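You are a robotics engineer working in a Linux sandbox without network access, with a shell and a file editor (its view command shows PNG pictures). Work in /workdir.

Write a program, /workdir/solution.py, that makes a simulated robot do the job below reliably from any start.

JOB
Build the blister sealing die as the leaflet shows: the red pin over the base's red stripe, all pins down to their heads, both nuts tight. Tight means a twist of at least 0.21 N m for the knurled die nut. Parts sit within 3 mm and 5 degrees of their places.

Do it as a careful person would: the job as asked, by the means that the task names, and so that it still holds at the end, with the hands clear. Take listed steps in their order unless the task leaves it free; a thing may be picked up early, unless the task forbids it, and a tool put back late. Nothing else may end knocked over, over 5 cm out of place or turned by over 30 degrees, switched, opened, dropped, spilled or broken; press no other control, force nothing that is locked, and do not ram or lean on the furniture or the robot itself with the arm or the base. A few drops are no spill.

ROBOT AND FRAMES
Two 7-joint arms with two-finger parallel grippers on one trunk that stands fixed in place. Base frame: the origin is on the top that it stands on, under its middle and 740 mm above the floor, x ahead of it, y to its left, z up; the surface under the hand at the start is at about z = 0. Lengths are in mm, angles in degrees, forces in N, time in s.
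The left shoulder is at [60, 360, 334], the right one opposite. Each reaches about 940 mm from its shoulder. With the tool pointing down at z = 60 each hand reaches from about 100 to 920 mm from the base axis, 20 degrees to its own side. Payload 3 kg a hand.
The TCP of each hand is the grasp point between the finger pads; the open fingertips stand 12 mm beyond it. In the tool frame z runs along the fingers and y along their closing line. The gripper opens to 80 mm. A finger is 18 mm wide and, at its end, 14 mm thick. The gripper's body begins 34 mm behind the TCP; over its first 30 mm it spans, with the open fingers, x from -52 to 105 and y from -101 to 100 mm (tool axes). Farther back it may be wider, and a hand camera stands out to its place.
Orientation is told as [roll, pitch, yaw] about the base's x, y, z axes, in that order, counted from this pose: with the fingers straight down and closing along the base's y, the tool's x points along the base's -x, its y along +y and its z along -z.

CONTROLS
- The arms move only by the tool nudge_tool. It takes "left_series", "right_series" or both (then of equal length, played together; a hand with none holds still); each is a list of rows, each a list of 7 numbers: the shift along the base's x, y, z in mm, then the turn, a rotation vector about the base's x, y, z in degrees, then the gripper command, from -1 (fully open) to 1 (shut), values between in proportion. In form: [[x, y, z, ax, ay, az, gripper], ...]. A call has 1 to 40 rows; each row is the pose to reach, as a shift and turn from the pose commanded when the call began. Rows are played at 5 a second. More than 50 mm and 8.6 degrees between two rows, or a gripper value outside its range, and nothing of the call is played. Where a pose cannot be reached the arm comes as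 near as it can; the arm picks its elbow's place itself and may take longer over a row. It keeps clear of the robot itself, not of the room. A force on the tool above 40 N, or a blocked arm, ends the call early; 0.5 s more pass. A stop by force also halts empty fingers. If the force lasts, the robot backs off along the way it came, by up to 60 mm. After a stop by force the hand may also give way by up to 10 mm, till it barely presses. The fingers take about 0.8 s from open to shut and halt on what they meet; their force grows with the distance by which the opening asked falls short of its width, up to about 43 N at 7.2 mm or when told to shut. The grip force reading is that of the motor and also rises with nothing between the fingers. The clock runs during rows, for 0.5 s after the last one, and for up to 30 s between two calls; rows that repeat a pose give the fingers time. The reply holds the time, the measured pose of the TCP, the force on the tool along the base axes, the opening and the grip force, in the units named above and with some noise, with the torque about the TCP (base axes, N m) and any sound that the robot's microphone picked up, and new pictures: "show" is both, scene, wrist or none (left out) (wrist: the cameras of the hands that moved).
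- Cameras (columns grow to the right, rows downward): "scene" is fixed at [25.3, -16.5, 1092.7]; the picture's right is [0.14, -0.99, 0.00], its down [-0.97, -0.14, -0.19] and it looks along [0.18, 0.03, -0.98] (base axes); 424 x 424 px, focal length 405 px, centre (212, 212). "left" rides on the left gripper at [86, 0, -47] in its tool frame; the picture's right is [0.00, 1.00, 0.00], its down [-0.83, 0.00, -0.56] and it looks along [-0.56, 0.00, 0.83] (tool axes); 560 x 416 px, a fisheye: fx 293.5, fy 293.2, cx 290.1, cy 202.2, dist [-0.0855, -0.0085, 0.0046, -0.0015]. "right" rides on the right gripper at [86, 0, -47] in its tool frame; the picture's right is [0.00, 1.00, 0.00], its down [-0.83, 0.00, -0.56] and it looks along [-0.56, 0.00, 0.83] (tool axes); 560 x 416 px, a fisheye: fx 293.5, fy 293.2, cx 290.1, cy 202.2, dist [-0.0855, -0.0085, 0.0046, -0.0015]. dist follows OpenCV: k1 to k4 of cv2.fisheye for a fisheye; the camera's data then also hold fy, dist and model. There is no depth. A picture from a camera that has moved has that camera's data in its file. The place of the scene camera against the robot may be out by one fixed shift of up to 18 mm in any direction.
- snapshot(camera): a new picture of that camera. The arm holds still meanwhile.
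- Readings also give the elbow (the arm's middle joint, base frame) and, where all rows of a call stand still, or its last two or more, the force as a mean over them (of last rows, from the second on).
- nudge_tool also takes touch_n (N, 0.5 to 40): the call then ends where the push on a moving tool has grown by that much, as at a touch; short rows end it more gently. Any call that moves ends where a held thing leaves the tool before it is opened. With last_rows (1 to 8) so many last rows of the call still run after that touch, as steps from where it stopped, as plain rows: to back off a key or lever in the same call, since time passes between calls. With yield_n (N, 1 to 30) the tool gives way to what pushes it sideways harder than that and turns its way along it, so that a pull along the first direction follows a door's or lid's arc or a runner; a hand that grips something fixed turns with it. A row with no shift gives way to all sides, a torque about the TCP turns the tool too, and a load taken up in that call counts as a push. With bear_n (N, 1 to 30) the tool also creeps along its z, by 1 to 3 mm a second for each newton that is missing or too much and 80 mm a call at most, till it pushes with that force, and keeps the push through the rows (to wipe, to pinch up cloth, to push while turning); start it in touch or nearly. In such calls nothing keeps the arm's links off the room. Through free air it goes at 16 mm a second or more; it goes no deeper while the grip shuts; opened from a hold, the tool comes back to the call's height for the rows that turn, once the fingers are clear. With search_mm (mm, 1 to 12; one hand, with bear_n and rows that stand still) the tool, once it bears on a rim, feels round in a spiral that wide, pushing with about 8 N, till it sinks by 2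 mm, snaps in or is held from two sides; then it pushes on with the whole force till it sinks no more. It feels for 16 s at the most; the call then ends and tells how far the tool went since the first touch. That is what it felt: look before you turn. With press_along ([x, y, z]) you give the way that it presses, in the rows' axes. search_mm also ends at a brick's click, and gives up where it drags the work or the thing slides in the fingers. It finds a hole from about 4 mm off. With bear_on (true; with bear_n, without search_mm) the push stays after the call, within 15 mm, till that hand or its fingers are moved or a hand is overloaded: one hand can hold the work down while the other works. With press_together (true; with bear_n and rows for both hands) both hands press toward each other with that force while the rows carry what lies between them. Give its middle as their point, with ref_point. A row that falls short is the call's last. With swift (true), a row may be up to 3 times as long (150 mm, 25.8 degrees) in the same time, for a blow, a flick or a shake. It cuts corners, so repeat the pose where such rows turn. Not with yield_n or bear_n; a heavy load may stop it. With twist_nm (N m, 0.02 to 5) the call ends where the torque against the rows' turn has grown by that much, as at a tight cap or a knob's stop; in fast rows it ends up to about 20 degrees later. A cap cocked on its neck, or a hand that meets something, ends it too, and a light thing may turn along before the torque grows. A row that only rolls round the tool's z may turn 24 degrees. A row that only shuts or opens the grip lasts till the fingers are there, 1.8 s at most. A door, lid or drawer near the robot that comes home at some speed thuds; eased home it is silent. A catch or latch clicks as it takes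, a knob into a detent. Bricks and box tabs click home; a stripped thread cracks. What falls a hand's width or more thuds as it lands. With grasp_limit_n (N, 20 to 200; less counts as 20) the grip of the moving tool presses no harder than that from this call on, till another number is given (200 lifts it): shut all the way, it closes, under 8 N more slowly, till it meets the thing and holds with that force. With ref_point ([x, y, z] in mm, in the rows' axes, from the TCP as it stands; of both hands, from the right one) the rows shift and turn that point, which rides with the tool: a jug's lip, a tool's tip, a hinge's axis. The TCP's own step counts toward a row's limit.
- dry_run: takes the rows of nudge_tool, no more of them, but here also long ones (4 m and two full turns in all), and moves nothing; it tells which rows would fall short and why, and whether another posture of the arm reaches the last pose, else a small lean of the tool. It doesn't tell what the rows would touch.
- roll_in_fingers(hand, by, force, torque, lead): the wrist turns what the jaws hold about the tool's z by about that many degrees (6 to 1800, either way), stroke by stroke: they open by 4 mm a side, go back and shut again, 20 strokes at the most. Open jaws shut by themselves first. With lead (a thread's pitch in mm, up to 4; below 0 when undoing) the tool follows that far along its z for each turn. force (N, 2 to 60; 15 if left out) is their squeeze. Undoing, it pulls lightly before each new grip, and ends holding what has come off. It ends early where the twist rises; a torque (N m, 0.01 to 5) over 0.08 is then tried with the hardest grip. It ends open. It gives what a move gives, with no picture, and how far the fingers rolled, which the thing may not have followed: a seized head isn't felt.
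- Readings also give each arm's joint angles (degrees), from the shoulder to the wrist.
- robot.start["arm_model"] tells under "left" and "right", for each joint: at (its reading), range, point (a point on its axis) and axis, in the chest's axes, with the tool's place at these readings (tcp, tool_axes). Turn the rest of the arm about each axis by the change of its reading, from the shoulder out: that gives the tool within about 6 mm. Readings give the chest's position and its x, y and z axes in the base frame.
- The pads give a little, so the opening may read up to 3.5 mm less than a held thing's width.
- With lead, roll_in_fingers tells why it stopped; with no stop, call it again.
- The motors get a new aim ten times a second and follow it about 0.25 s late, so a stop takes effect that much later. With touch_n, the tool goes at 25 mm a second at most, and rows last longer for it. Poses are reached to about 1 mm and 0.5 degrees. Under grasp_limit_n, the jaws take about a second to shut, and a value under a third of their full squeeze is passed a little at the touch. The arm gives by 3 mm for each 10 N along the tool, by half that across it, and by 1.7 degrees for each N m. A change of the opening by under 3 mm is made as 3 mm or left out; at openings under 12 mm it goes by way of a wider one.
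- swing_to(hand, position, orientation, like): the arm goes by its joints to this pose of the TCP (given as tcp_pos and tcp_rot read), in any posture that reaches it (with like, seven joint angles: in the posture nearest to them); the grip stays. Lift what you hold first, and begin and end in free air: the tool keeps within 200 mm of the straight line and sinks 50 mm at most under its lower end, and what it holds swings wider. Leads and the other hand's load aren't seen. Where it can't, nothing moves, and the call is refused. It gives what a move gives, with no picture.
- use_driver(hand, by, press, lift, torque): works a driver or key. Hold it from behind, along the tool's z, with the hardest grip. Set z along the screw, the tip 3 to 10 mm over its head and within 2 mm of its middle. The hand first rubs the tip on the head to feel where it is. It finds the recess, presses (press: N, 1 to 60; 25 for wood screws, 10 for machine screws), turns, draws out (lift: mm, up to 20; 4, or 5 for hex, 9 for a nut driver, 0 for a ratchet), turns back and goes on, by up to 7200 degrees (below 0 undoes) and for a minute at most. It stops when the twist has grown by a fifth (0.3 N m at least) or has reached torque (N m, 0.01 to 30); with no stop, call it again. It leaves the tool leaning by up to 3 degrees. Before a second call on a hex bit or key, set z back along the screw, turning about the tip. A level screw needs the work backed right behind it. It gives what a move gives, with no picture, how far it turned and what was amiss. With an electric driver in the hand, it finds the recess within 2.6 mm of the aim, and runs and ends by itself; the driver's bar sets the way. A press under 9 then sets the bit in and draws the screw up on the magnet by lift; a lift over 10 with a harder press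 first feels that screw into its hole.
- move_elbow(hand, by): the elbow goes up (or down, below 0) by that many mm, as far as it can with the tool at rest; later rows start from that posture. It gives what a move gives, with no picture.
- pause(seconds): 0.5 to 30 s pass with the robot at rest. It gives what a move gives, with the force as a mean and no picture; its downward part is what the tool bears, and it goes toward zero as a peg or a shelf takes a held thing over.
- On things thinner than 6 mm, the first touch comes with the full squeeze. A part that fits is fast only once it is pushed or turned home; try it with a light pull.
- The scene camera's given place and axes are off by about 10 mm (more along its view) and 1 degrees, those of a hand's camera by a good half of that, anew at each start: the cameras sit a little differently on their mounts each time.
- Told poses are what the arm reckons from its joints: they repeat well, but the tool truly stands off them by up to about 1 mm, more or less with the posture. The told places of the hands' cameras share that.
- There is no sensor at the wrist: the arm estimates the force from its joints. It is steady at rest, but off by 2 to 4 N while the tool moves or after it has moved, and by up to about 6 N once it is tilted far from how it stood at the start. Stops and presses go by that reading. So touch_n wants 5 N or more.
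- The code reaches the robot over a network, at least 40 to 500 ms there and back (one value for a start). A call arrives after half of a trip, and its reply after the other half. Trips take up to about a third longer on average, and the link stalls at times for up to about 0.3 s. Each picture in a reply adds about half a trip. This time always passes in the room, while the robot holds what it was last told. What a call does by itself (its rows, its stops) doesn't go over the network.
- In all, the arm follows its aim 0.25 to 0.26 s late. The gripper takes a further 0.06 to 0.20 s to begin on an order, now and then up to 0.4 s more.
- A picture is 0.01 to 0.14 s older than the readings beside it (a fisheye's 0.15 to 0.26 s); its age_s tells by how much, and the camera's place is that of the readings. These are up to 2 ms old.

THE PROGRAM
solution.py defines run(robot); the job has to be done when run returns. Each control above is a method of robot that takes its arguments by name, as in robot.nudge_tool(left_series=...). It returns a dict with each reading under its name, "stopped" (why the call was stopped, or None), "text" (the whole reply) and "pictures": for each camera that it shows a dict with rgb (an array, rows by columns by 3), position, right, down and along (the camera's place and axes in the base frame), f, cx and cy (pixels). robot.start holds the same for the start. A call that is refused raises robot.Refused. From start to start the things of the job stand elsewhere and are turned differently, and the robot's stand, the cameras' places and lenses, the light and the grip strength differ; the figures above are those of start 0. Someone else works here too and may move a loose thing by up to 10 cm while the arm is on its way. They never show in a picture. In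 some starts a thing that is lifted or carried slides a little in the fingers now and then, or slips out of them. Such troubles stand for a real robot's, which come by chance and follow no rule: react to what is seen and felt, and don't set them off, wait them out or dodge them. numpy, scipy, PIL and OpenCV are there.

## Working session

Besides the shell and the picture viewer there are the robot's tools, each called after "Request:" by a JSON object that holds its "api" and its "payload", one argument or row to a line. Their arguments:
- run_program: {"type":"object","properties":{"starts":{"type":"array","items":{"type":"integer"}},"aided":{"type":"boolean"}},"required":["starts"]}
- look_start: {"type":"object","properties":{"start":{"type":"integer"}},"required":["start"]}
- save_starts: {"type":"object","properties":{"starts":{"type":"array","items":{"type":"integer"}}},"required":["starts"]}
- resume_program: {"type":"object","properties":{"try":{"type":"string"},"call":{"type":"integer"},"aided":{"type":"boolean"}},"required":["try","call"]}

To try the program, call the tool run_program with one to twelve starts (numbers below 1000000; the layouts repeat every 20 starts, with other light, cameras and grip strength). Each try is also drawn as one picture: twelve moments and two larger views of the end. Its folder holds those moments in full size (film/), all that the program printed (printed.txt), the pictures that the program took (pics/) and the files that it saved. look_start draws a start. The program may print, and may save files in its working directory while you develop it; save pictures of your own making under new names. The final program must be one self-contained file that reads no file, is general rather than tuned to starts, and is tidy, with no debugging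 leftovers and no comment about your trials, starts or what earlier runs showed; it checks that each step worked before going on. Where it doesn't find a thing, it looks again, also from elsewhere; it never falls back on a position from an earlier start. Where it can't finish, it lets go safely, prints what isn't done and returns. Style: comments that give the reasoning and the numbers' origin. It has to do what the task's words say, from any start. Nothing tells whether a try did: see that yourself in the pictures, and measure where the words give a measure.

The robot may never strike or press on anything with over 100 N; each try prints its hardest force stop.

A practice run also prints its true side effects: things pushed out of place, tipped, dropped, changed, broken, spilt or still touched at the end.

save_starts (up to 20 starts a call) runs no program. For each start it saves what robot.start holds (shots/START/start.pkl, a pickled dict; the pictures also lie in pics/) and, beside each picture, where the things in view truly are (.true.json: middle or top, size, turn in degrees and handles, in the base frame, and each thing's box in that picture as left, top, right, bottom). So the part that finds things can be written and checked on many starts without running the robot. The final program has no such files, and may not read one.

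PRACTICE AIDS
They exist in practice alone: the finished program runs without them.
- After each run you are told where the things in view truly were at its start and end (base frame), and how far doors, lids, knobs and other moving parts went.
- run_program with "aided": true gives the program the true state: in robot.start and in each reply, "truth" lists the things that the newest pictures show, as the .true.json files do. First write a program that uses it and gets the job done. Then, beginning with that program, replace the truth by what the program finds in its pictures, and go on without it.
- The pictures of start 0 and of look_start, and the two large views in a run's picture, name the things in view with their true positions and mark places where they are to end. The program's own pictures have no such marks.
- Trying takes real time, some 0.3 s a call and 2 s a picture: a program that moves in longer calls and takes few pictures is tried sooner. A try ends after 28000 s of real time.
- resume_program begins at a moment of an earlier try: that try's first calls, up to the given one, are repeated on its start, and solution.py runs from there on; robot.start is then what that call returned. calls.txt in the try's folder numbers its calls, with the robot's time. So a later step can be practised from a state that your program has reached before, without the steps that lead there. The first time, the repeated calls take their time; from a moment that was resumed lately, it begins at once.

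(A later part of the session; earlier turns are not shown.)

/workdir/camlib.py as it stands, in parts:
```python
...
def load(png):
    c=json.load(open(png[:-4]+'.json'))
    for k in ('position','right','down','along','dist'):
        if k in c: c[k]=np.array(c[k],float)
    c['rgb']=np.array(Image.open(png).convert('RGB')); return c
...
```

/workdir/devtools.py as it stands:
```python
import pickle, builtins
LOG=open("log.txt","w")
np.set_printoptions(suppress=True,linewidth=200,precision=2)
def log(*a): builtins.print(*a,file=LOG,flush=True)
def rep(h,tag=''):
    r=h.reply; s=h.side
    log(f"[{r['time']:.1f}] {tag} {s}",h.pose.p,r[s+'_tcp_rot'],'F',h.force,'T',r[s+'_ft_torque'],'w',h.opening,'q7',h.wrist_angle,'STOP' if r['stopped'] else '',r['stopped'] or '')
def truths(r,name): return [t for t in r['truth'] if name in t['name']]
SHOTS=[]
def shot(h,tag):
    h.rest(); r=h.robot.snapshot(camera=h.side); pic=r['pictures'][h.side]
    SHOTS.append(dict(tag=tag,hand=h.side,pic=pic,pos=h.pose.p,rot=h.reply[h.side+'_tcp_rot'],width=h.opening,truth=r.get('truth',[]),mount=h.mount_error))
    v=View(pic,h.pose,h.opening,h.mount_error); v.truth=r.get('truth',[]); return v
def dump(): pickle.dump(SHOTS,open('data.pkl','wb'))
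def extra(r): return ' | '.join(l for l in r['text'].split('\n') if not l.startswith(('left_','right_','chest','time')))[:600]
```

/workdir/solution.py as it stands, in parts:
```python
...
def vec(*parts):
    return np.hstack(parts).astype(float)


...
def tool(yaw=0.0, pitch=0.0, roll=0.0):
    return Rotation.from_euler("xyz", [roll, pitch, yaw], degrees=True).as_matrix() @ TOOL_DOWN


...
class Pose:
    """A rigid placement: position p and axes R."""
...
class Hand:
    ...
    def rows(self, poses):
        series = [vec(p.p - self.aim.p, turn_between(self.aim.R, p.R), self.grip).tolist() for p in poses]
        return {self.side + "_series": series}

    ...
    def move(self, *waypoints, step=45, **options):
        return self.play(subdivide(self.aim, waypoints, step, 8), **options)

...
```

```bash
cd /workdir && grep -h -i "short" runs/*/printed.txt runs/*/log.txt 2>/dev/null | cut -c1-420 | sort | uniq | head -20; sed -n 90,110p runs/009_start0/log.txt | cut -c1-400; cat runs/011_start0/log.txt | cut -c1-330 | head -30; python - <<'E'
import pickle
L=pickle.load(open('/workdir/runs/009_start0/data.pkl','rb'))
print([(i,e['tag']) for i,e in enumerate(L)])
print(L[20]['truth'][0])
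E
```

```text
  dry [[267, -365, 28], [267, -365, 100], [267, -30, 100], [267, -30, 55]] right hand would fall short: row 2 (row 2: the arm can't take that pose from this posture; short by 53.0 mm and 0.0 degrees; another posture of the arm reaches the last pose)
  dry [[267, -365, 28], [267, -365, 100], [267, -30, 100], [267, -30, 55]] right hand would fall short: row 2, 3 (row 2: the arm can't take that pose from this posture; short by 54.0 mm and 0.0 degrees; another posture of the arm reaches the last pose)
  dry [[267, -415, 28], [267, -415, 100], [267, -80, 100], [267, -80, 55]] right hand would fall short: row 2 (row 2: the arm can't take that pose from this posture; short by 56.0 mm and 0.0 degrees; another posture of the arm reaches the last pose)
  dry [[317, -315, 28], [317, -315, 100], [317, 20, 100], [317, 20, 55]] right hand would fall short: row 3, 4 (row 3: joint 5, 6 at its end (1 is at the shoulder); short by 73.0 mm and 1.0 degrees; another posture of the arm reaches the last pose)
  dry [[317, -315, 28], [317, -315, 100], [317, 20, 100], [317, 20, 55]] right hand would fall short: row 3, 4 (row 3: joint 6, 7 at its end (1 is at the shoulder); short by 85.0 mm and 0.0 degrees; another posture of the arm reaches the last pose)
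0 267 -365 left hand would fall short: row 1 (row 1: the arm would meet the other arm; short by 60.0 mm and 0.0 degrees; another posture of the arm reaches the last pose)
0 267 -415 left hand would fall short: row 1, 2 (row 1: the arm would meet the other arm; short by 119.0 mm and 0.0 degrees; no clear posture reaches the last pose from here; it does with the tool turned by [-30.0, 0.0, 0.0] degrees about the base axes)
0 267 -465 left hand would fall short: row 1, 2 (row 1: the arm would meet the other arm; short by 167.0 mm and 0.0 degrees; no clear posture reaches the last pose from here)
0 317 -415 left hand would fall short: row 1, 2 (row 1: the arm would meet the other arm; short by 18.0 mm and 0.0 degrees; no clear posture reaches the last pose from here; it does with the tool turned by [-21.0, -21.0, 0.0] degrees about the base axes)
0 317 -465 left hand would fall short: row 1, 2 (row 1: the arm would meet the other arm; short by 70.0 mm and 0.0 degrees; no clear posture reaches the last pose from here)
10 267 -415 left hand would fall short: row 1 (row 1: the arm would meet the other arm; short by 72.0 mm and 2.0 degrees; another posture of the arm reaches the last pose)
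10 267 -465 left hand would fall short: row 1, 2 (row 1: the arm would meet the other arm; short by 130.0 mm and 3.0 degrees; no clear posture reaches the last pose from here)
10 317 -465 left hand would fall short: row 1, 2 (row 1: the arm is stretched; short by 31.0 mm and 1.0 degrees; no clear posture reaches the last pose from here)
135 [ 0.54 -0.54 -0.64] right hand would fall short: row 2 (row 2: the arm would meet the robot's body; short by 21.0 mm and 6.0 degrees; another posture of the arm reaches the last pose)
180 [ 0.77 -0.   -0.64] right hand would fall short: row 2 (row 2: the arm would meet the robot's body; short by 13.0 mm and 3.0 degrees; no clear posture reaches the last pose from here; it does with the tool turned by [-10
20 267 -465 left hand would fall short: row 1 (row 1: the arm would meet the other arm; short by 72.0 mm and 3.0 degrees; no clear posture reaches the last pose from here)
20 317 -465 left hand would fall short: row 2 (row 2: the arm is stretched; short by 36.0 mm and 0.0 degrees; no clear posture reaches the last pose from here)
45 [-0.54 -0.54 -0.64] right hand would fall short: row 2 (row 2: the arm would meet the robot's body; short by 24.0 mm and 49.0 degrees; another posture of the arm reaches the last pose)
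90 [-0.   -0.77 -0.64] right hand would fall short: row 2 (row 2: the arm would meet the robot's body; short by 53.0 mm and 22.0 degrees; another posture of the arm reaches the last pose)
[192, -365, 30] -180 right hand would fall short: row 1, 2, 3 (row 1: joint 4, 7 at its end (1 is at the shoulder); short by 1.0 mm and 101.0 degrees; no clear posture reaches the last pose from here; it does with the tool turned by [0.0, 30.0, 0.0] degrees about the base axes)
fingers rolled: 900.0 | strokes: 6
   truth [([300.0, 138.0, 63.0], -146.0, 0), ([300.0, -98.0, 64.0], 78.0, 0)]
[766.5] roll right [299.6 -98.4  68.3] [0.0, -1.3, 60.9] F [ 1.   0.7 -0.8] T [-0.04, 0.07, 0.18] w 45.2 q7 -58.8 STOP the twist at the wrist rose to the torque asked for
fingers rolled: 435.0 | strokes: 5 | stopped: the twist at the wrist rose to the torque asked for
   truth [([300.0, 138.0, 63.0], -146.0, 0), ([300.0, -98.0, 63.0], -145.0, 0)]
[821.0] roll right [299.4 -98.1  68.2] [-0.5, 0.8, -179.9] F [ 1.4  0.2 -1.5] T [-0.04, 0.17, 0.14] w 44.8 q7 -162.9 STOP the twist at the wrist rose to the torque asked for
fingers rolled: 420.0 | strokes: 7 | stopped: the twist at the wrist rose to the torque asked for
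   truth [([300.0, 138.0, 63.0], -146.0, 0), ([300.0, -98.0, 63.0], -148.0, 0)]
   truth [([300.0, 138.0, 63.0], -146.0, 0), ([300.0, -98.0, 63.0], -148.0, 0)]
[576.3]  right [300.2 -98.   82.8] [0.1, -0.3, 30.3] F [ 0.3  0.4 -0.1] T [-0.14, 0.1, 0.22] w 28.5 q7 -7.2 STOP stopped in row 3 (right hand): the force on the tool changed by as much as was asked; the commanded pose now lies on the row's line, as far along as the tool got
   truth [([300.0, 138.0, 63.0], -146.0, 0), ([300.0, -98.0, 70.0], -150.0, 0)] [-59.5, -9.9, 115.7, 162.1, 34.5, 15.9, -7.2] [79.1, -245.2, 639.0]
   truth [([300.0, 138.0, 63.0], -146.0, 0), ([300.0, -98.0, 70.0], -151.0, 0)] [-15.4, -13.8, 70.6, 162.8, 32.2, 25.3, -4.8] [33.1, -272.1, 647.2]
[587.0]  right [299.6 -97.4  73. ] [0.3, 0.2, 139.6] F [ 1.1  0.3 -0.6] T [-0.13, 0.01, 0.22] w 42.6 q7 -72.7  
[588.6]  right [299.3 -97.6  72.8] [0.3, 0.1, 139.6] F [ 0.3 -0.3  0. ] T [-0.08, -0.06, 0.23] w 29.6 q7 -72.8  
   truth [([300.0, 138.0, 63.0], -146.0, 0), ([300.0, -98.0, 70.0], -151.0, 0)] [-3.0, 8.5, 43.9, 162.1, -26.8, 13.5, -72.9] [168.1, -308.0, 638.0]
[592.4] stroke right [300.6 -98.6  72.2] [0.3, 0.1, -20.8] F [ 4.5 -3.8  3.3] T [-0.06, 0.2, 0.19] w 29.6 q7 73.7  
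right joints allow a turn about the tool's z of: [50.0, -320.0]
   truth [([300.0, 138.0, 63.0], -146.0, 0), ([300.0, -98.0, 70.0], 49.0, 0)] [27.7, 5.9, 17.3, 163.4, -8.1, 10.8, 73.7] [147.1, -287.1, 640.0]
[595.0] pull right [300.6 -98.6  72.3] [0.4, 0.2, -21.1] F [ 2.8 -2.9  0.9] T [-0.07, 0.17, 0.26] w 29.6 q7 73.9 STOP stopped in row 4 (right hand): the force on the tool changed by as much as was asked; the commanded pose now lies on the row's line, as far along as the tool got
[596.1]  right [300.5 -98.6  72.2] [0.3, 0.4, -20.5] F [ 5.  -2.6  0.5] T [-0.04, 0.07, 0.25] w 29.6 q7 72.5  
   truth [([300.0, 138.0, 63.0], -146.0, 0), ([300.0, -98.0, 70.0], 48.0, 0)] [27.2, 5.9, 18.0, 163.4, -6.8, 10.9, 72.3] [147.1, -287.1, 640.0]
[608.1] stroke right [299.5 -97.6  72. ] [-0.2, 0.3, 127.1] F [0.  0.3 0.5] T [-0.04, 0.03, 0.18] w 29.3 q7 -61.3 STOP stopped in row 3 (right hand): the torque grew by the amount asked; the commanded pose is now the measured one
9.878873348236084
right joints allow a turn about the tool's z of: [200.0, -180.0] | stopped in row 3 (right hand): the torque grew by the amount asked; the commanded pose is now the measured one
   truth [([300.0, 138.0, 63.0], -146.0, 0), ([300.0, -98.0, 70.0], 35.0, 0)] [3.4, 7.9, 38.0, 162.5, -25.2, 12.2, -61.3] [164.8, -303.1, 637.9]
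[614.1] zero right [299.8 -97.5  72.8] [-0.2, 0.2, 90.1] F [3.3 0.1 1.5] T [-0.06, 0.13, 0.13] w 28.9 q7 -28.6  
[616.0] tight right [299.9 -97.5  72.8] [-0.2, 0.2, 88.1] F [ 1.5 -0.4  4.2] T [-0.16, 0.14, 0.16] w 28.9 q7 -26.8  
   truth [([300.0, 138.0, 63.0], -146.0, 0), ([300.0, -98.0, 70.0], 32.0, 0)] [10.7, 6.9, 32.1, 162.8, -19.1, 12.0, -26.8] [157.0, -296.8, 638.7]
[619.1] tight right [299.9 -97.5  72.8] [-0.2, 0.2, 86.1] F [ 0.4 -1.4  4.8] T [-0.05, 0.0, 0.14] w 28.9 q7 -24.9  
   truth [([300.0, 138.0, 63.0], -146.0, 0), ([300.0, -98.0, 70.0], 30.0, 0)] [11.1, 6.9, 31.8, 162.8, -18.9, 12.0, -24.9] [157.0, -296.8, 638.7]
[622.3] tight right [299.9 -97.5  72.8] [-0.2, 0.1, 83.9] F [ 2.2 -1.   5.5] T [-0.03, 0.13, 0.15] w 28.9 q7 -23.0  
   truth [([300.0, 138.0, 63.0], -146.0, 0), ([300.0, -98.0, 70.0], 28.0, 0)] [11.4, 6.8, 31.4, 162.8, -18.5, 11.9, -23.1] [157.1, -296.9, 639.0]
[625.5] tight right [299.9 -97.6  72.8] [-0.1, 0.1, 82.1] F [ 4.  -1.2  4.9] T [0.02, 0.13, 0.18] w 28.9 q7 -21.5  
   truth [([300.0, 138.0, 63.0], -146.0, 0), ([300.0, -98.0, 70.0], 26.0, 0)] [11.8, 6.8, 31.1, 162.9, -18.4, 11.8, -21.3] [157.0, -296.1, 638.9]
[628.6] tight right [299.9 -97.6  72.8] [-0.1, 0.0, 80.3] F [4.2 0.5 4.3] T [-0.05, 0.2, 0.2] w 28.5 q7 -19.9  
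   truth [([300.0, 138.0, 63.0], -146.0, 0), ([300.0, -98.0, 70.0], 24.0, 0)] [12.0, 6.8, 30.9, 162.9, -18.0, 11.7, -19.9] [156.2, -296.0, 639.1]
[631.8] tight right [299.9 -97.6  72.7] [0.0, -0.1, 78.0] F [ 4.2 -0.6  4.9] T [0.01, 0.3, 0.14] w 28.5 q7 -18.2  
   truth [([300.0, 138.0, 63.0], -146.0, 0), ([300.0, -98.0, 70.0], 21.0, 0)] [12.2, 6.8, 30.8, 163.0, -17.2, 11.6, -18.2] [156.2, -296.0, 639.1]
[635.0] tight right [299.9 -97.7  72.7] [0.0, -0.1, 75.9] F [1.7 0.1 4.6] T [-0.07, 0.05, 0.05] w 28.5 q7 -16.5  
[(0, 'survey'), (1, 'survey'), (2, 'survey'), (3, 'cal'), (4, 'cal'), (5, 'cal'), (6, 'cal'), (7, 'cal'), (8, 'survey'), (9, 'cal'), (10, 'cal'), (11, 'cal'), (12, 'cal'), (13, 'cal'), (14, 'spacer hover'), (15, 'spacer shut'), (16, 'spacer held'), (17, 'spacer above'), (18, 'spacer after'), (19, 'spacer hover'), (20, 'spacer shut'), (21, 'spacer held'), (22, 'spacer above'), (23, 'spacer after'), (24, 'cavity hover'), (25, 'cavity shut'), (26, 'cavity held'), (27, 'cavity above'), (28, 'cavity seat'), (29, 'cavity after'), (30, 'gasket hover'), (31, 'gasket shut'), (32, 'gasket held'), (33, 'gasket above'), (34, 'gasket seat'), (35, 'gasket after'), (36, 'pin hover'), (37, 'pin shut'), (38, 'pin held'), (39, 'pin above'), (40, 'pin after'), (41, 'pin hover'), (42, 'pin shut'), (43, 'pin held'), (44, 'pin above'), (45, 'pin after'), (46, 'pin hover'), (47, 'pin shut'), (48, 'pin held'), (49, 'pin above'), (50, 'pin after'), (51, 'pin hover'), (52, 'pin shut'), (53, 'pin held'), (54, 'pin above'), (55, 'pin after'), (56, 'nut hover'), (57, 'nut shut'), (58, 'nut held'), (59, 'nut above'), (60, 'nut after'), (61, 'nut after'), (62, 'nut after'), (63, 'nut after'), (64, 'nut after'), (65, 'nut hover'), (66, 'nut shut'), (67, 'nut held'), (68, 'nut above'), (69, 'nut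 after'), (70, 'nut after'), (71, 'nut after'), (72, 'nut after'), (73, 'nut after')]
{'name': 'brown cavity plate', 'centre': [280.0, 355.0, 21.0], 'size': [270.0, 112.0, 10.0], 'yaw': -90.0, 'tilt': 0, 'foot_top_z': [16.0, 26.0]}
```

```bash
cd /workdir && cut -c1-200 runs/006_start0/printed.txt | sed -n 40,90p; echo ......; cut -c1-220 runs/007_start0/printed.txt | head -70; grep -n "dry" -B8 -A8 runs/007_start0/solution.py | tail -60 | cut -c1-220
```

```text
[([280.0, -101.0, 112.0], -90.0, 0)]
right [ 400. -300.  150.] -> [400.1, -299.3, 150.4] [-0.2, 25.3, -0.3] None [-0.5, -1.0, -0.5] 80.2 85.8
[([280.0, -101.0, 112.0], -90.0, 0)]
......
left [632.7 267.2 400. ] -> [632.0, 267.5, 400.6] [0.0, 0.0, -0.1] None [0.6, 0.4, -0.8] 80.2 1.2
right [ 606.3 -269.1  400. ] -> [605.9, -269.2, 400.0] [0.0, 0.0, 0.0] None [0.6, 1.7, -1.8] 80.2 2.2
left [420. 260. 380.] -> [419.5, 259.7, 379.6] [-0.1, 5.1, 0.0] None [1.1, -1.0, 0.1] 80.2 4.0
right [ 420. -330.  380.] -> [420.3, -330.1, 379.7] [0.0, 4.9, 0.1] None [0.3, 1.1, 0.3] 80.2 5.7
left [360. 340. 320.] -> [360.0, 340.1, 320.1] [-0.3, 27.9, 0.0] None [-0.9, 1.4, 0.0] 80.2 9.6
right [ 360. -420.  320.] -> [360.1, -419.9, 320.4] [0.1, 28.0, 0.1] None [0.1, -0.6, 0.2] 80.2 10.8
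left [340. -30. 320.] -> [339.9, -30.8, 319.7] [0.0, 28.0, 0.1] None [1.5, 0.9, -0.2] 80.2 15.7
left [330.5  20.  170. ] -> [330.2, 20.1, 169.5] [0.1, 25.3, 0.0] None [0.3, 1.5, 0.0] 80.2 18.4
left [282.4  23.4 190. ] -> [282.5, 23.6, 189.6] [0.0, 10.1, 55.3] None [1.8, 0.5, 0.1] 80.2 21.8
left [282.6  20.  130. ] -> [281.8, 19.6, 129.9] [-0.2, -0.1, -0.1] None [0.2, 0.7, -0.7] 80.2 25.1
left [282.4  16.6 190. ] -> [282.3, 16.8, 189.7] [0.1, 10.0, -55.1] None [0.0, 1.1, 0.1] 80.2 28.3
left [277.3 -10.9 220. ] -> [277.4, -11.0, 219.7] [-0.2, 20.0, -95.1] None [1.9, -0.2, 0.3] 80.2 31.5
left [312.2  82.1 125. ] -> [312.3, 82.2, 125.1] [-0.1, -0.2, -60.0] None [1.1, -0.8, -0.6] 80.2 34.6
left [280. 138. 110.] -> [279.5, 139.1, 109.7] [0.0, -0.2, -60.2] None [0.0, 0.0, -0.2] 80.2 36.9
left [ 312.2 -153.9  125. ] -> [312.2, -153.4, 124.7] [0.1, 0.2, -60.2] None [-0.3, 0.4, 0.0] 80.2 40.1
left [280. -98. 110.] -> [279.7, -97.5, 109.9] [0.0, -0.3, -60.1] None [1.6, -1.0, -0.3] 80.2 42.4
left [ 426.2 -121.9  120. ] -> [426.6, -121.4, 120.0] [-0.1, 0.1, -60.2] None [0.5, 0.8, 0.2] 80.2 45.0
left [394. -66.  85.] -> [394.1, -64.7, 84.6] [0.1, -0.2, -60.2] None [1.0, 0.2, -0.7] 80.2 47.3
left [394. -66. 130.] -> [393.5, -65.6, 130.1] [0.1, -0.2, -60.2] None [0.4, 0.6, 0.3] 80.2 49.3
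left [162.2   3.1 120. ] -> [162.6, 3.5, 119.9] [0.0, 0.0, -60.0] None [1.0, 0.1, -0.1] 80.2 51.3
left [130.  59.  85.] -> [129.7, 59.7, 85.0] [-0.1, -0.1, -60.1] None [1.2, 0.1, -1.1] 80.2 53.5
left [130.  59. 130.] -> [129.5, 59.8, 129.5] [-0.1, -0.1, -60.1] None [2.1, -0.2, -1.1] 80.2 55.6
left [405.2  13.1 120. ] -> [405.7, 13.1, 119.5] [-0.1, 0.1, -60.1] None [0.3, 0.2, -0.6] 80.2 57.8
left [373.  69.  85.] -> [372.2, 70.1, 84.5] [0.0, -0.1, -60.0] None [0.5, 1.1, 0.3] 80.2 60.0
left [373.  69. 130.] -> [372.6, 69.0, 130.1] [0.0, -0.1, -60.1] None [1.1, 1.1, 0.5] 80.2 62.1
left [350.  69. 300.] -> [349.3, 69.3, 299.8] [0.1, 0.0, 0.2] None [1.6, -0.1, 0.0] 80.2 64.3
left [380. 450. 380.] -> [378.8, 450.3, 379.4] [-0.2, 0.1, 0.0] None [0.5, 0.8, -1.1] 80.2 66.7
right [340. -30. 320.] -> [340.3, -29.7, 320.2] [-0.4, 28.1, 0.0] None [0.4, -1.0, -1.1] 80.2 69.1
right [330.5  20.  170. ] -> [330.9, 20.2, 169.9] [-0.1, 25.1, 0.2] None [0.0, -1.7, -0.1] 80.2 71.8
right [282.4  16.6 190. ] -> [282.4, 16.1, 189.6] [0.2, 10.1, -55.1] None [0.3, 0.0, -1.0] 80.2 75.2
right [282.6  20.  130. ] -> [282.4, 20.0, 130.0] [0.2, -0.1, 0.2] None [0.8, -0.1, -1.5] 80.2 78.5
right [282.4  23.4 190. ] -> [282.2, 23.9, 190.2] [0.2, 10.1, 55.3] None [1.2, 1.2, -0.3] 80.2 81.8
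right [277.3  50.9 220. ] -> [277.5, 51.4, 220.5] [0.3, 20.1, 95.1] None [-0.1, 0.1, 0.5] 80.2 84.8
right [312.2 193.9 125. ] -> [312.9, 193.9, 124.5] [-0.2, 0.1, 59.8] None [0.5, 0.3, -0.5] 80.2 87.9
right [280. 138. 110.] -> [280.1, 137.3, 110.0] [-0.1, -0.4, 59.8] None [1.2, 0.6, -0.1] 80.2 90.2
right [ 446.1 -149.4  110. ] -> [446.1, -150.1, 109.6] [0.2, 0.1, 70.2] None [0.3, 0.9, -1.3] 80.2 93.6
right [ 434. -210.   75.] -> [434.1, -209.9, 75.2] [0.1, 0.1, 70.1] None [-0.9, 1.1, -1.4] 80.2 95.9
right [ 434. -210.  120.] -> [433.7, -210.2, 120.2] [0.1, 0.2, 70.0] None [0.0, 1.1, 0.0] 80.2 97.9
right [ 427.1 -247.4  110. ] -> [427.2, -247.4, 109.7] [0.0, -0.1, 70.2] None [0.8, 1.8, -0.2] 80.2 98.7
right [ 415. -308.   75.] -> [415.4, -307.8, 75.3] [0.0, 0.0, 70.1] None [-0.1, 1.4, 1.1] 80.2 101.1
right [ 415. -308.  120.] -> [415.2, -308.0, 119.9] [-0.1, 0.0, 70.2] None [0.3, 0.0, -0.1] 80.2 103.2
right [ 350. -308.  300.] -> [349.2, -308.0, 300.0] [-0.1, -0.1, -0.1] None [0.0, 2.0, -0.9] 80.2 105.6
right [ 380. -450.  380.] -> [380.2, -450.8, 380.0] [0.0, 0.1, 0.2] None [-1.2, 0.8, 0.2] 80.2 107.2
```

```bash
cd /workdir && grep -l "would meet the other arm" -r runs/*/printed.txt runs/*/log.txt 2>/dev/null; f=$(grep -l "would meet the other arm" -r runs/*/printed.txt | head -1); cut -c1-130 $f | grep -v "^\[" | grep -v -- "->" | head -80; grep -n "dry" -B14 -A8 $(dirname $f)/solution.py | tail -50 | cut -c1-220
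```

```text
runs/005_start0/printed.txt
runs/010_start0/log.txt
  dry [[267, -465, 28], [267, -465, 100], [267, -130, 100], [267, -130, 55]] every row is in reach
  dry [[317, -465, 28], [317, -465, 100], [317, -130, 100], [317, -130, 55]] every row is in reach
  dry [[267, -415, 28], [267, -415, 100], [267, -80, 100], [267, -80, 55]] every row is in reach
REFUSED [317, -415, 110] [107.49516435  80.55081965 -87.74446863 171.          90.00609123
  80.89779298  26.7277492 ] it found no way there; nothing moved
  dry [[267, -365, 28], [267, -365, 100], [267, -30, 100], [267, -30, 55]] right hand would fall short: row 2 (row 2: the arm can'
  dry [[317, -315, 28], [317, -315, 100], [317, 20, 100], [317, 20, 55]] right hand would fall short: row 3, 4 (row 3: joint 5, 6 
  dry [[267, -465, 28], [267, -465, 100], [267, -130, 100], [267, -130, 55]] every row is in reach
  dry [[317, -465, 28], [317, -465, 100], [317, -130, 100], [317, -130, 55]] every row is in reach
  dry [[267, -415, 28], [267, -415, 100], [267, -80, 100], [267, -80, 55]] right hand would fall short: row 2 (row 2: the arm can'
  dry [[317, -415, 28], [317, -415, 100], [317, -80, 100], [317, -80, 55]] every row is in reach
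  dry [[267, -365, 28], [267, -365, 100], [267, -30, 100], [267, -30, 55]] right hand would fall short: row 2, 3 (row 2: the arm c
  dry [[317, -315, 28], [317, -315, 100], [317, 20, 100], [317, 20, 55]] right hand would fall short: row 3, 4 (row 3: joint 6, 7 
  dry [[267, -465, 28], [267, -465, 100], [267, -130, 100], [267, -130, 55]] every row is in reach
  dry [[317, -465, 28], [317, -465, 100], [317, -130, 100], [317, -130, 55]] every row is in reach
  dry [[267, -415, 28], [267, -415, 100], [267, -80, 100], [267, -80, 55]] every row is in reach
  dry [[317, -415, 28], [317, -415, 100], [317, -80, 100], [317, -80, 55]] every row is in reach
  dry [[267, -365, 28], [267, -365, 100], [267, -30, 100], [267, -30, 55]] right hand would fall short: row 2 (row 2: the arm can'
  dry [[317, -315, 28], [317, -315, 100], [317, 20, 100], [317, 20, 55]] right hand would fall short: row 3, 4 (row 3: joint 5, 6 
  dry [[230, -248, 70]] every row is in reach
right hand would fall short: row 2, 3, 4, 5, 6, 7, 9, 10, 11 (row 2: the arm would meet the robot's body; short by 0.0 mm and 21.0
  dry [[230, -198, 70]] every row is in reach
every row is in reach
  dry [[280, -248, 70]] every row is in reach
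every row is in reach
  dry [[230, -148, 70]] every row is in reach
every row is in reach
  dry [[230, -248, 70]] every row is in reach
right hand would fall short: row 2, 3, 4, 5, 6, 7, 9, 10, 11 (row 2: the arm would meet the robot's body; short by 0.0 mm and 21.0
  dry [[230, -198, 70]] every row is in reach
every row is in reach
  dry [[280, -248, 70]] every row is in reach
every row is in reach
  dry [[230, -148, 70]] every row is in reach
every row is in reach
0 267 -465 left hand would fall short: row 1, 2 (row 1: the arm would meet the other arm; short by 167.0 mm and 0.0 degrees; no cl
0 317 -465 left hand would fall short: row 1, 2 (row 1: the arm would meet the other arm; short by 70.0 mm and 0.0 degrees; no cle
0 267 -415 left hand would fall short: row 1, 2 (row 1: the arm would meet the other arm; short by 119.0 mm and 0.0 degrees; no cl
0 317 -415 left hand would fall short: row 1, 2 (row 1: the arm would meet the other arm; short by 18.0 mm and 0.0 degrees; no cle
0 267 -365 left hand would fall short: row 1 (row 1: the arm would meet the other arm; short by 60.0 mm and 0.0 degrees; another p
0 317 -365 every row is in reach
10 267 -465 left hand would fall short: row 1, 2 (row 1: the arm would meet the other arm; short by 130.0 mm and 3.0 degrees; no c
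10 317 -465 left hand would fall short: row 1, 2 (row 1: the arm is stretched; short by 31.0 mm and 1.0 degrees; no clear posture 
10 267 -415 left hand would fall short: row 1 (row 1: the arm would meet the other arm; short by 72.0 mm and 2.0 degrees; another 
10 317 -415 every row is in reach
10 267 -365 every row is in reach
10 317 -365 every row is in reach
20 267 -465 left hand would fall short: row 1 (row 1: the arm would meet the other arm; short by 72.0 mm and 3.0 degrees; no clear
20 317 -465 left hand would fall short: row 2 (row 2: the arm is stretched; short by 36.0 mm and 0.0 degrees; no clear posture rea
20 267 -415 every row is in reach
20 317 -415 every row is in reach
20 267 -365 every row is in reach
20 317 -365 every row is in reach
46-            dq*=np.minimum(1,20/np.maximum(1e-9,np.abs(dq).max(1)))[:,None]
47-            q=np.clip(q+dq,lo,hi)
48-        return q,np.linalg.norm(e,axis=1)
49-    def sols(s,p,R,n=150):
50-        rng=np.random.default_rng(0)
51-        q=rng.uniform([-100,-60,-70,60,-150,-20,-200],[100,70,70,170,150,120,110],(n,7))
52-        q,e=s.ik(np.array(p,float),R,q); return q[e<0.5]
53-def torpy(R): return [float(x) for x in Rot.from_matrix(R@R0).as_euler('xyz',degrees=True)]
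54-def swing(b,h,p,R,like):
55-    t=b.last['time']
56-    try: b.last=b.r.swing_to(hand=h,position=[float(x) for x in p],orientation=torpy(R),like=[float(x) for x in like])
57-    except b.r.Refused as e: print('REFUSED',p,like,e); return False
58-    b.p[h]=np.array(p,float); b.R[h]=R
59-    print('swing',h,p,np.round(like),'->',b.last[h+'_joint angles'],b.last[h+'_tcp_pos'],b.last[h+'_tcp_rot'],b.last['stopped'],round(b.last['time']-t,1)); return True
60:def dry(b,h,ps):
61:    r=b.r.dry_run(**{h+'_series':[[*map(float,np.array(p)-b.p[h]),0,0,0,-1] for p in ps]}); print('  dry',ps,r['text'])
62-def tilt(t,yaw): return Rot.from_euler('x',t,degrees=True).as_matrix()@rpy(0,0,yaw)
63-def run(robot):
64-    b=Bot(robot)
65-    C={h:Chain(robot.start['arm_model'][h],np.array([0,0,334.])) for h in b.g}
66-    for h in b.g: b.go(h,b.p[h]+[0,0,400-b.p[h][2]])
67-    b.go('left',[350,400,380]); b.go('right',[350,-400,380])
68-    for yaw,like in ((-90,[-11,15,5,165,109,-1,-25]),(90,[-34,16,-12,163,-114,-4,-21]),(-90,[-28,19,8,153,155,-8,-80])):
69-        for x,y in ((267,-465),(317,-465),(267,-415),(317,-415),(267,-365),(317,-315)):
70-            q=C['right'].ik(np.array([x,y,110.]),rpy(0,0,yaw),like)[0][0]
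71-            if swing(b,'right',[x,y,110],rpy(0,0,yaw),q):
72:                dry(b,'right',[[x,y,28],[x,y,100],[x,y+335,100],[x,y+335,55]])
73-                if x==267 and y==-465:
74-                    for yy in (-400,-300,-200,-130):
75-                        b.go('right',[x,yy,110]); print(b.last['right_joint angles'],b.last['right_elbow'])
76-    for like in ([-20,13,70,167,125,-15,-76],[5,9,39,161,153,-13,-110]):
77-        for x,y in ((230,-248),(230,-198),(280,-248),(230,-148)):
78-            q=C['right'].ik(np.array([x,y,120.]),rpy(0,0,0),like)[0][0]
79-            if swing(b,'right',[x,y,120],rpy(0,0,0),q):
80:                dry(b,'right',[[x,y,70]])
81:                print(robot.dry_run(right_series=[[0,0,-40,0,0,a,-1] for a in (0,30,60,90,120,60,0,-30,-60,-90,-120)])['text'])
82-    swing(b,'right',[350,-560,450],rpy(0,0,0),[-30,-20,0,130,0,70,-30])
83-    b.go('left',[300,0,200],rpy(0,0,-90))
84-    for t in (0,10,20):
85-        for x,y in ((267,-465),(317,-465),(267,-415),(317,-415),(267,-365),(317,-365)):
86-            d=np.array([x,y,28])-b.p['left']
87:            print(t,x,y,robot.dry_run(left_series=[[float(d[0]),float(d[1]),-100,-t,0,0,-1],[*map(float,d),-t,0,0,-1]])['text'])
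88-    # approach from above
89-    for tgt in ([280,-98,120],[280,138,120],[317,-300,120]):
90-        tgt=np.array(tgt,float); b.go('left',tgt+[0,0,30]); aim=tgt.copy()
91-        for i in range(5):
92-            d=aim-b.p['left']
93-            r=robot.nudge_tool(left_series=[[*map(float,d+[0,0,z]),0,0,0,-1] for z in (6,4,2,0,0,0)],show='none'); b.p['left']=aim.copy()
94-            e=np.array(r['left_tcp_pos'])-tgt; print(tgt,e.round(2),r['left_tcp_rot']); aim-=e
95-    # see the gripper
```

```bash
cd /workdir && cut -c1-170 runs/010_start0/log.txt | head -70; sed -n '/^def main/,$p' runs/010_start0/solution.py | cut -c1-240
```

```text
[ 0. -1.  0.]
[9.3]  left [349.8 -66.7 354.3] [-0.1, -55.9, -89.7] F [ 0.4  0.5 -0.8] T [-0.1, -0.1, 0.06] w 80.2 q7 -106.9  
[10.9]  right [ 350.4 -250.1  260. ] [0.0, 0.0, 0.0] F [ 0.8  1.2 -0.1] T [-0.05, 0.04, 0.23] w 80.2 q7 15.1  
[14.8]  right [ 350.4 -250.1  260.1] [0.1, 0.0, 45.1] F [ 0.9  1.1 -0.2] T [-0.17, 0.11, 0.32] w 80.2 q7 -24.2  
[18.7]  right [ 350.4 -250.1  259.7] [0.2, -0.1, 90.0] F [ 1.6  1.2 -1.5] T [-0.15, 0.21, 0.14] w 80.2 q7 -63.3  
[21.9]  right [ 350.4 -250.2  260.3] [0.2, -0.1, 90.0] F [ 1.5  1.  -2. ] T [-0.11, 0.16, 0.17] w 30.4 q7 -63.3  
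[25.8]  right [ 350.  -250.   259.8] [-0.1, 0.0, 135.1] F [0.7 1.6 0.7] T [-0.25, 0.1, 0.2] w 30.4 q7 -102.3  
[29.7]  right [ 350.3 -250.   259.9] [-0.2, 0.0, -179.8] F [-0.2  1.1 -0.3] T [-0.18, 0.04, 0.16] w 30.4 q7 -141.5  
ok 0.32 {'stopped': None, 'text': 'every row is in reach', 'every row is in reach': ''}
wrap 1.74 {'stopped': None, 'text': "right hand would fall short: row 4, 5 (row 4: the arm would meet the robot's body; short by 0.0 mm and 36.0 degrees; another posture 
wrap2 1.5 {'stopped': None, 'text': "right hand would fall short: row 4, 5 (row 4: the arm would meet the robot's body; short by 0.0 mm and 36.0 degrees; another posture 
neg 0.55 {'stopped': None, 'text': "right hand would fall short: row 3 (row 3: the arm would meet the robot's body; short by 0.0 mm and 46.0 degrees; another posture of t
far 0.47 {'stopped': None, 'text': 'right hand would fall short: row 2 (row 2: the arm is stretched; short by 94.0 mm and 0.0 degrees; no clear posture reaches the last p
near 0.32 {'stopped': None, 'text': 'right hand would fall short: row 1 (row 1: joint 4 at its end (1 is at the shoulder); short by 124.0 mm and 0.0 degrees; no clear pos
pole 0.41 {'stopped': None, 'text': "right hand would fall short: row 2 (row 2: the arm would meet the robot's body; short by 103.0 mm and 0.0 degrees; no clear posture r
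pole2 0.38 {'stopped': None, 'text': "right hand would fall short: row 1 (row 1: the arm would meet the robot's body; short by 63.0 mm and 0.0 degrees; no clear posture r
col 0.45 {'stopped': None, 'text': 'right hand would fall short: row 1, 2 (row 1: the arm would meet the other arm; short by 36.0 mm and 0.0 degrees; no clear posture rea
col2 0.43 {'stopped': None, 'text': 'right hand would fall short: row 1, 2 (row 1: the arm would meet the other arm; short by 36.0 mm and 6.0 degrees; no clear posture re
0 [-0.77  0.   -0.64] every row is in reach
45 [-0.54 -0.54 -0.64] right hand would fall short: row 2 (row 2: the arm would meet the robot's body; short by 24.0 mm and 49.0 degrees; another posture of the arm reach
90 [-0.   -0.77 -0.64] right hand would fall short: row 2 (row 2: the arm would meet the robot's body; short by 53.0 mm and 22.0 degrees; another posture of the arm reach
135 [ 0.54 -0.54 -0.64] right hand would fall short: row 2 (row 2: the arm would meet the robot's body; short by 21.0 mm and 6.0 degrees; another posture of the arm reach
180 [ 0.77 -0.   -0.64] right hand would fall short: row 2 (row 2: the arm would meet the robot's body; short by 13.0 mm and 3.0 degrees; no clear posture reaches the las
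-135 [ 0.54  0.54 -0.64] every row is in reach
-90 [ 0.    0.77 -0.64] every row is in reach
-45 [-0.54  0.54 -0.64] every row is in reach
def main(robot):
    L,R=Hand(robot,'left'),Hand(robot,'right')
    for h in (L,R): h.move(Pose(vec(h.aim.p[:2],400),h.aim.R))
    R.move(Pose([350,-250,260],tool(0)))
    # left camera looks along -y, level with the right hand's palm
    Rl=turn([1,0,0],-56)@tool(-90)
    Rl=turn([1,0,0],-56)@tool(-90); cam=Rl@[86,0,-47]; log(Rl@[-.56,0,.83])
    L.move(Pose([350,200,400],tool(-90))); L.move(Pose(vec(350,20,310)-cam,Rl)); rep(L)
    for yaw,g in ((0,80),(45,80),(90,80),(90,30),(135,30),(180,30)):
        R.move(Pose([350,-250,260],tool(yaw))); R.set_opening(g); rep(R); shot(L,'grip'); SHOTS[-1]['other']=(R.pose.p,R.pose.R,R.opening)
    L.move(Pose([370,300,400],tool(-90))); L.move(Pose([370,560,420],tool(0)))
    R.move(Pose([350,-200,200],tool(90)),Pose([350,-100,200],tool(0)))
    def dry(tag,poses):
        t=time.time()
        try: r=robot.dry_run(**R.rows(poses)); log(tag,round(time.time()-t,2),{k:v for k,v in r.items() if k!='pictures'})
        except robot.Refused as e: log(tag,'REFUSED',e)
    p=R.aim.p
    dry('ok',[Pose(p,tool(y)) for y in (60,120)])
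    dry('wrap',[Pose(p,tool(y)) for y in (60,120,170,200,230)])
    dry('wrap2',[Pose(p,tool(y)) for y in (60,120,170,200,230,280,330)])
    dry('neg',[Pose(p,tool(y)) for y in (-60,-120,-170)])
    dry('far',[Pose([300,300,50],tool(0)),Pose([300,500,50],tool(0))])
    dry('near',[Pose([260,-360,50],tool(0))])
    dry('pole',[Pose([106,0,150],tool(0)),Pose([106,0,30],tool(0))])
    dry('pole2',[Pose([40,0,150],tool(0))])
    dry('col',[Pose([150,240,150],tool(0)),Pose([150,240,30],tool(0))])
    dry('col2',[Pose([150,240,150],tool(70)),Pose([150,240,30],tool(70))])
    for az in (0,45,90,135,180,-135,-90,-45):
        # wrist leaning 50 degrees toward az, camera side down
        Rt=turn(UP,az+180)@tool(0,-50)
        r=robot.dry_run(**R.rows([Pose([300,0,200],turn(UP,((az+180+90)%360-90)/2)@tool(0,-25)),Pose([300,0,75],Rt)])); log(az,Rt[:,2],r['text'][:200])
```

```bash
cd /workdir && cat > exp.py <<'E'
def run(robot):
    L,R=Hand(robot,'left'),Hand(robot,'right')
    for h in (L,R): h.move(Pose(vec(h.aim.p[:2],400),h.aim.R))
    L.move(Pose([370,560,420],tool(0)))
    def dry(h,poses):
        t=robot.dry_run(**h.rows(poses))['text']
        return 'OK' if 'every row' in t else t[t.find('row'):][:95]
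    for yaw in (90,-90):
        R.move(Pose([400,-300,300],tool(yaw/2)),Pose([400,-300,200],tool(yaw)))
        for x,y in ((267,-465),(317,-465),(267,-415),(317,-415),(317,-365)):
            for pit in (0,):
                T=tool(yaw,pit)
                log('R',yaw,x,y,dry(R,[Pose([380,y,75],T),Pose([x,y,75],T),Pose([x,y,27],T),Pose([x,y,75],T),Pose([x+20,y+200,90],T),Pose([x+20,y+335,90],T)]))
        R.move(Pose([400,-300,300],tool(0)))
    R.move(Pose([370,-560,420],tool(0)))
    L.move(Pose([370,300,300],tool(-45)),Pose([330,100,200],tool(-90)))
    for park in ([370,-560,420],[450,-360,620],[430,-250,650],[150,-760,500]):
        R.move(Pose([420,-480,560],tool(0)),Pose(park,tool(0))); log('park',park,R.pose.p,R.reply['right_joint angles'])
        for x,y in ((267,-465),(317,-465),(267,-415)):
            for pit in (10,15,20,25,30):
                for off in (0,15,30,45):
                    T=tool(-90,-pit); r=dry(L,[Pose([x,y+off,140],T),Pose([x,y+off,27],T)])
                    if r=='OK': break
                log('  ',x,y,pit,off,r)
                if r=='OK' and off==0: break
E
cat src/*.py devtools.py exp.py > solution.py
```

```text
(no output)
```

Request:
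{"api": "run_program", "payload": {
  "starts": [8],
  "aided": true
}}

```text
start 8: the program ran to its end; ended at 48 s after 112 calls; force stops 0; side effects: none; picture: runs/013_start8/film.png
truly, at the start (base frame, mm): brown cavity plate middle [230.0, 205.0, 21.0], turned -90.0 degrees; orange sealing gasket middle [230.0, -465.0, 19.0], turned -90.0 degrees; brass guide pin middle [424.0, 264.0, 18.0], turned 42.0 degrees; brass guide pin middle [499.0, 146.0, 18.0], turned 67.0 degrees; brass guide pin middle [422.0, 217.0, 18.0], turned -113.0 degrees; red stop pin middle [106.0, -177.0, 18.0], turned -4.0 degrees; die spacer middle [367.0, -272.0, 18.0], turned -83.0 degrees; die spacer middle [373.0, -322.0, 18.0], turned -83.0 degrees; knurled die nut middle [380.0, -372.0, 12.0], turned -83.0 degrees; knurled die nut middle [387.0, -426.0, 12.0], turned -83.0 degrees; leaflet middle [561.0, -150.0, 133.0], turned -89.0 degrees; die parts tray middle [377.0, -352.0, 6.0], turned -83.0 degrees
truly, at the end (base frame, mm): brown cavity plate middle [230.0, 205.0, 21.0], turned -90.0 degrees; orange sealing gasket middle [230.0, -465.0, 19.0], turned -90.0 degrees; brass guide pin middle [424.0, 264.0, 18.0], turned 42.0 degrees; brass guide pin middle [499.0, 146.0, 18.0], turned 67.0 degrees; brass guide pin middle [422.0, 217.0, 18.0], turned -113.0 degrees; red stop pin middle [106.0, -177.0, 18.0], turned -4.0 degrees; die spacer middle [367.0, -272.0, 18.0], turned -83.0 degrees; die spacer middle [373.0, -322.0, 18.0], turned -83.0 degrees; knurled die nut middle [380.0, -372.0, 12.0], turned -83.0 degrees; knurled die nut middle [387.0, -426.0, 12.0], turned -83.0 degrees; leaflet middle [561.0, -150.0, 133.0], turned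 -89.0 degrees
```

```bash
cd /workdir && cat runs/013_start8/log.txt | cut -c1-150
```

```text
R 90 267 -465 row 2, 4, 5, 6 (row 2: joint 4 at its end (1 is at the shoulder); short by 16.0 mm and 0.0 degr
R 90 317 -465 OK
R 90 267 -415 row 2, 4, 5, 6 (row 2: joint 4 at its end (1 is at the shoulder); short by 34.0 mm and 0.0 degr
R 90 317 -415 OK
R 90 317 -365 OK
R -90 267 -465 row 2, 4, 5, 6 (row 2: joint 4 at its end (1 is at the shoulder); short by 16.0 mm and 0.0 degr
R -90 317 -465 OK
R -90 267 -415 row 2, 4, 5, 6 (row 2: joint 4 at its end (1 is at the shoulder); short by 34.0 mm and 0.0 degr
R -90 317 -415 OK
R -90 317 -365 OK
park [370, -560, 420] [ 369.7 -560.   420. ] [-9.7, -36.9, -18.5, 138.6, -11.1, 77.0, -22.2]
   267 -465 10 30 OK
   267 -465 15 15 OK
   267 -465 20 15 OK
   267 -465 25 15 OK
   267 -465 30 15 OK
   317 -465 10 45 OK
   317 -465 15 30 OK
   317 -465 20 15 OK
   317 -465 25 0 OK
   267 -415 10 0 OK
park [450, -360, 620] [ 450.2 -359.8  619.6] [-1.3, -23.8, 1.0, 100.3, 0.3, 103.5, -0.3]
   267 -465 10 30 OK
   267 -465 15 15 OK
   267 -465 20 15 OK
   267 -465 25 15 OK
   267 -465 30 15 OK
   317 -465 10 45 OK
   317 -465 15 30 OK
   317 -465 20 15 OK
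   317 -465 25 0 OK
   267 -415 10 0 OK
park [430, -250, 650] [ 429.6 -249.1  649.8] [1.3, -22.4, 10.6, 93.6, 4.0, 108.4, 12.5]
   267 -465 10 30 OK
   267 -465 15 15 OK
   267 -465 20 15 OK
   267 -465 25 15 OK
   267 -465 30 15 OK
   317 -465 10 45 OK
   317 -465 15 30 OK
   317 -465 20 15 OK
   317 -465 25 0 OK
   267 -415 10 0 OK
park [150, -760, 500] [ 150.2 -760.3  499.8] [-14.8, -41.4, -42.9, 119.2, -26.7, 93.3, -51.3]
   267 -465 10 45 OK
   267 -465 15 15 OK
   267 -465 20 15 OK
   267 -465 25 15 OK
   267 -465 30 15 OK
   317 -465 10 45 OK
   317 -465 15 30 OK
   317 -465 20 15 OK
   317 -465 25 0 OK
   267 -415 10 0 OK
```

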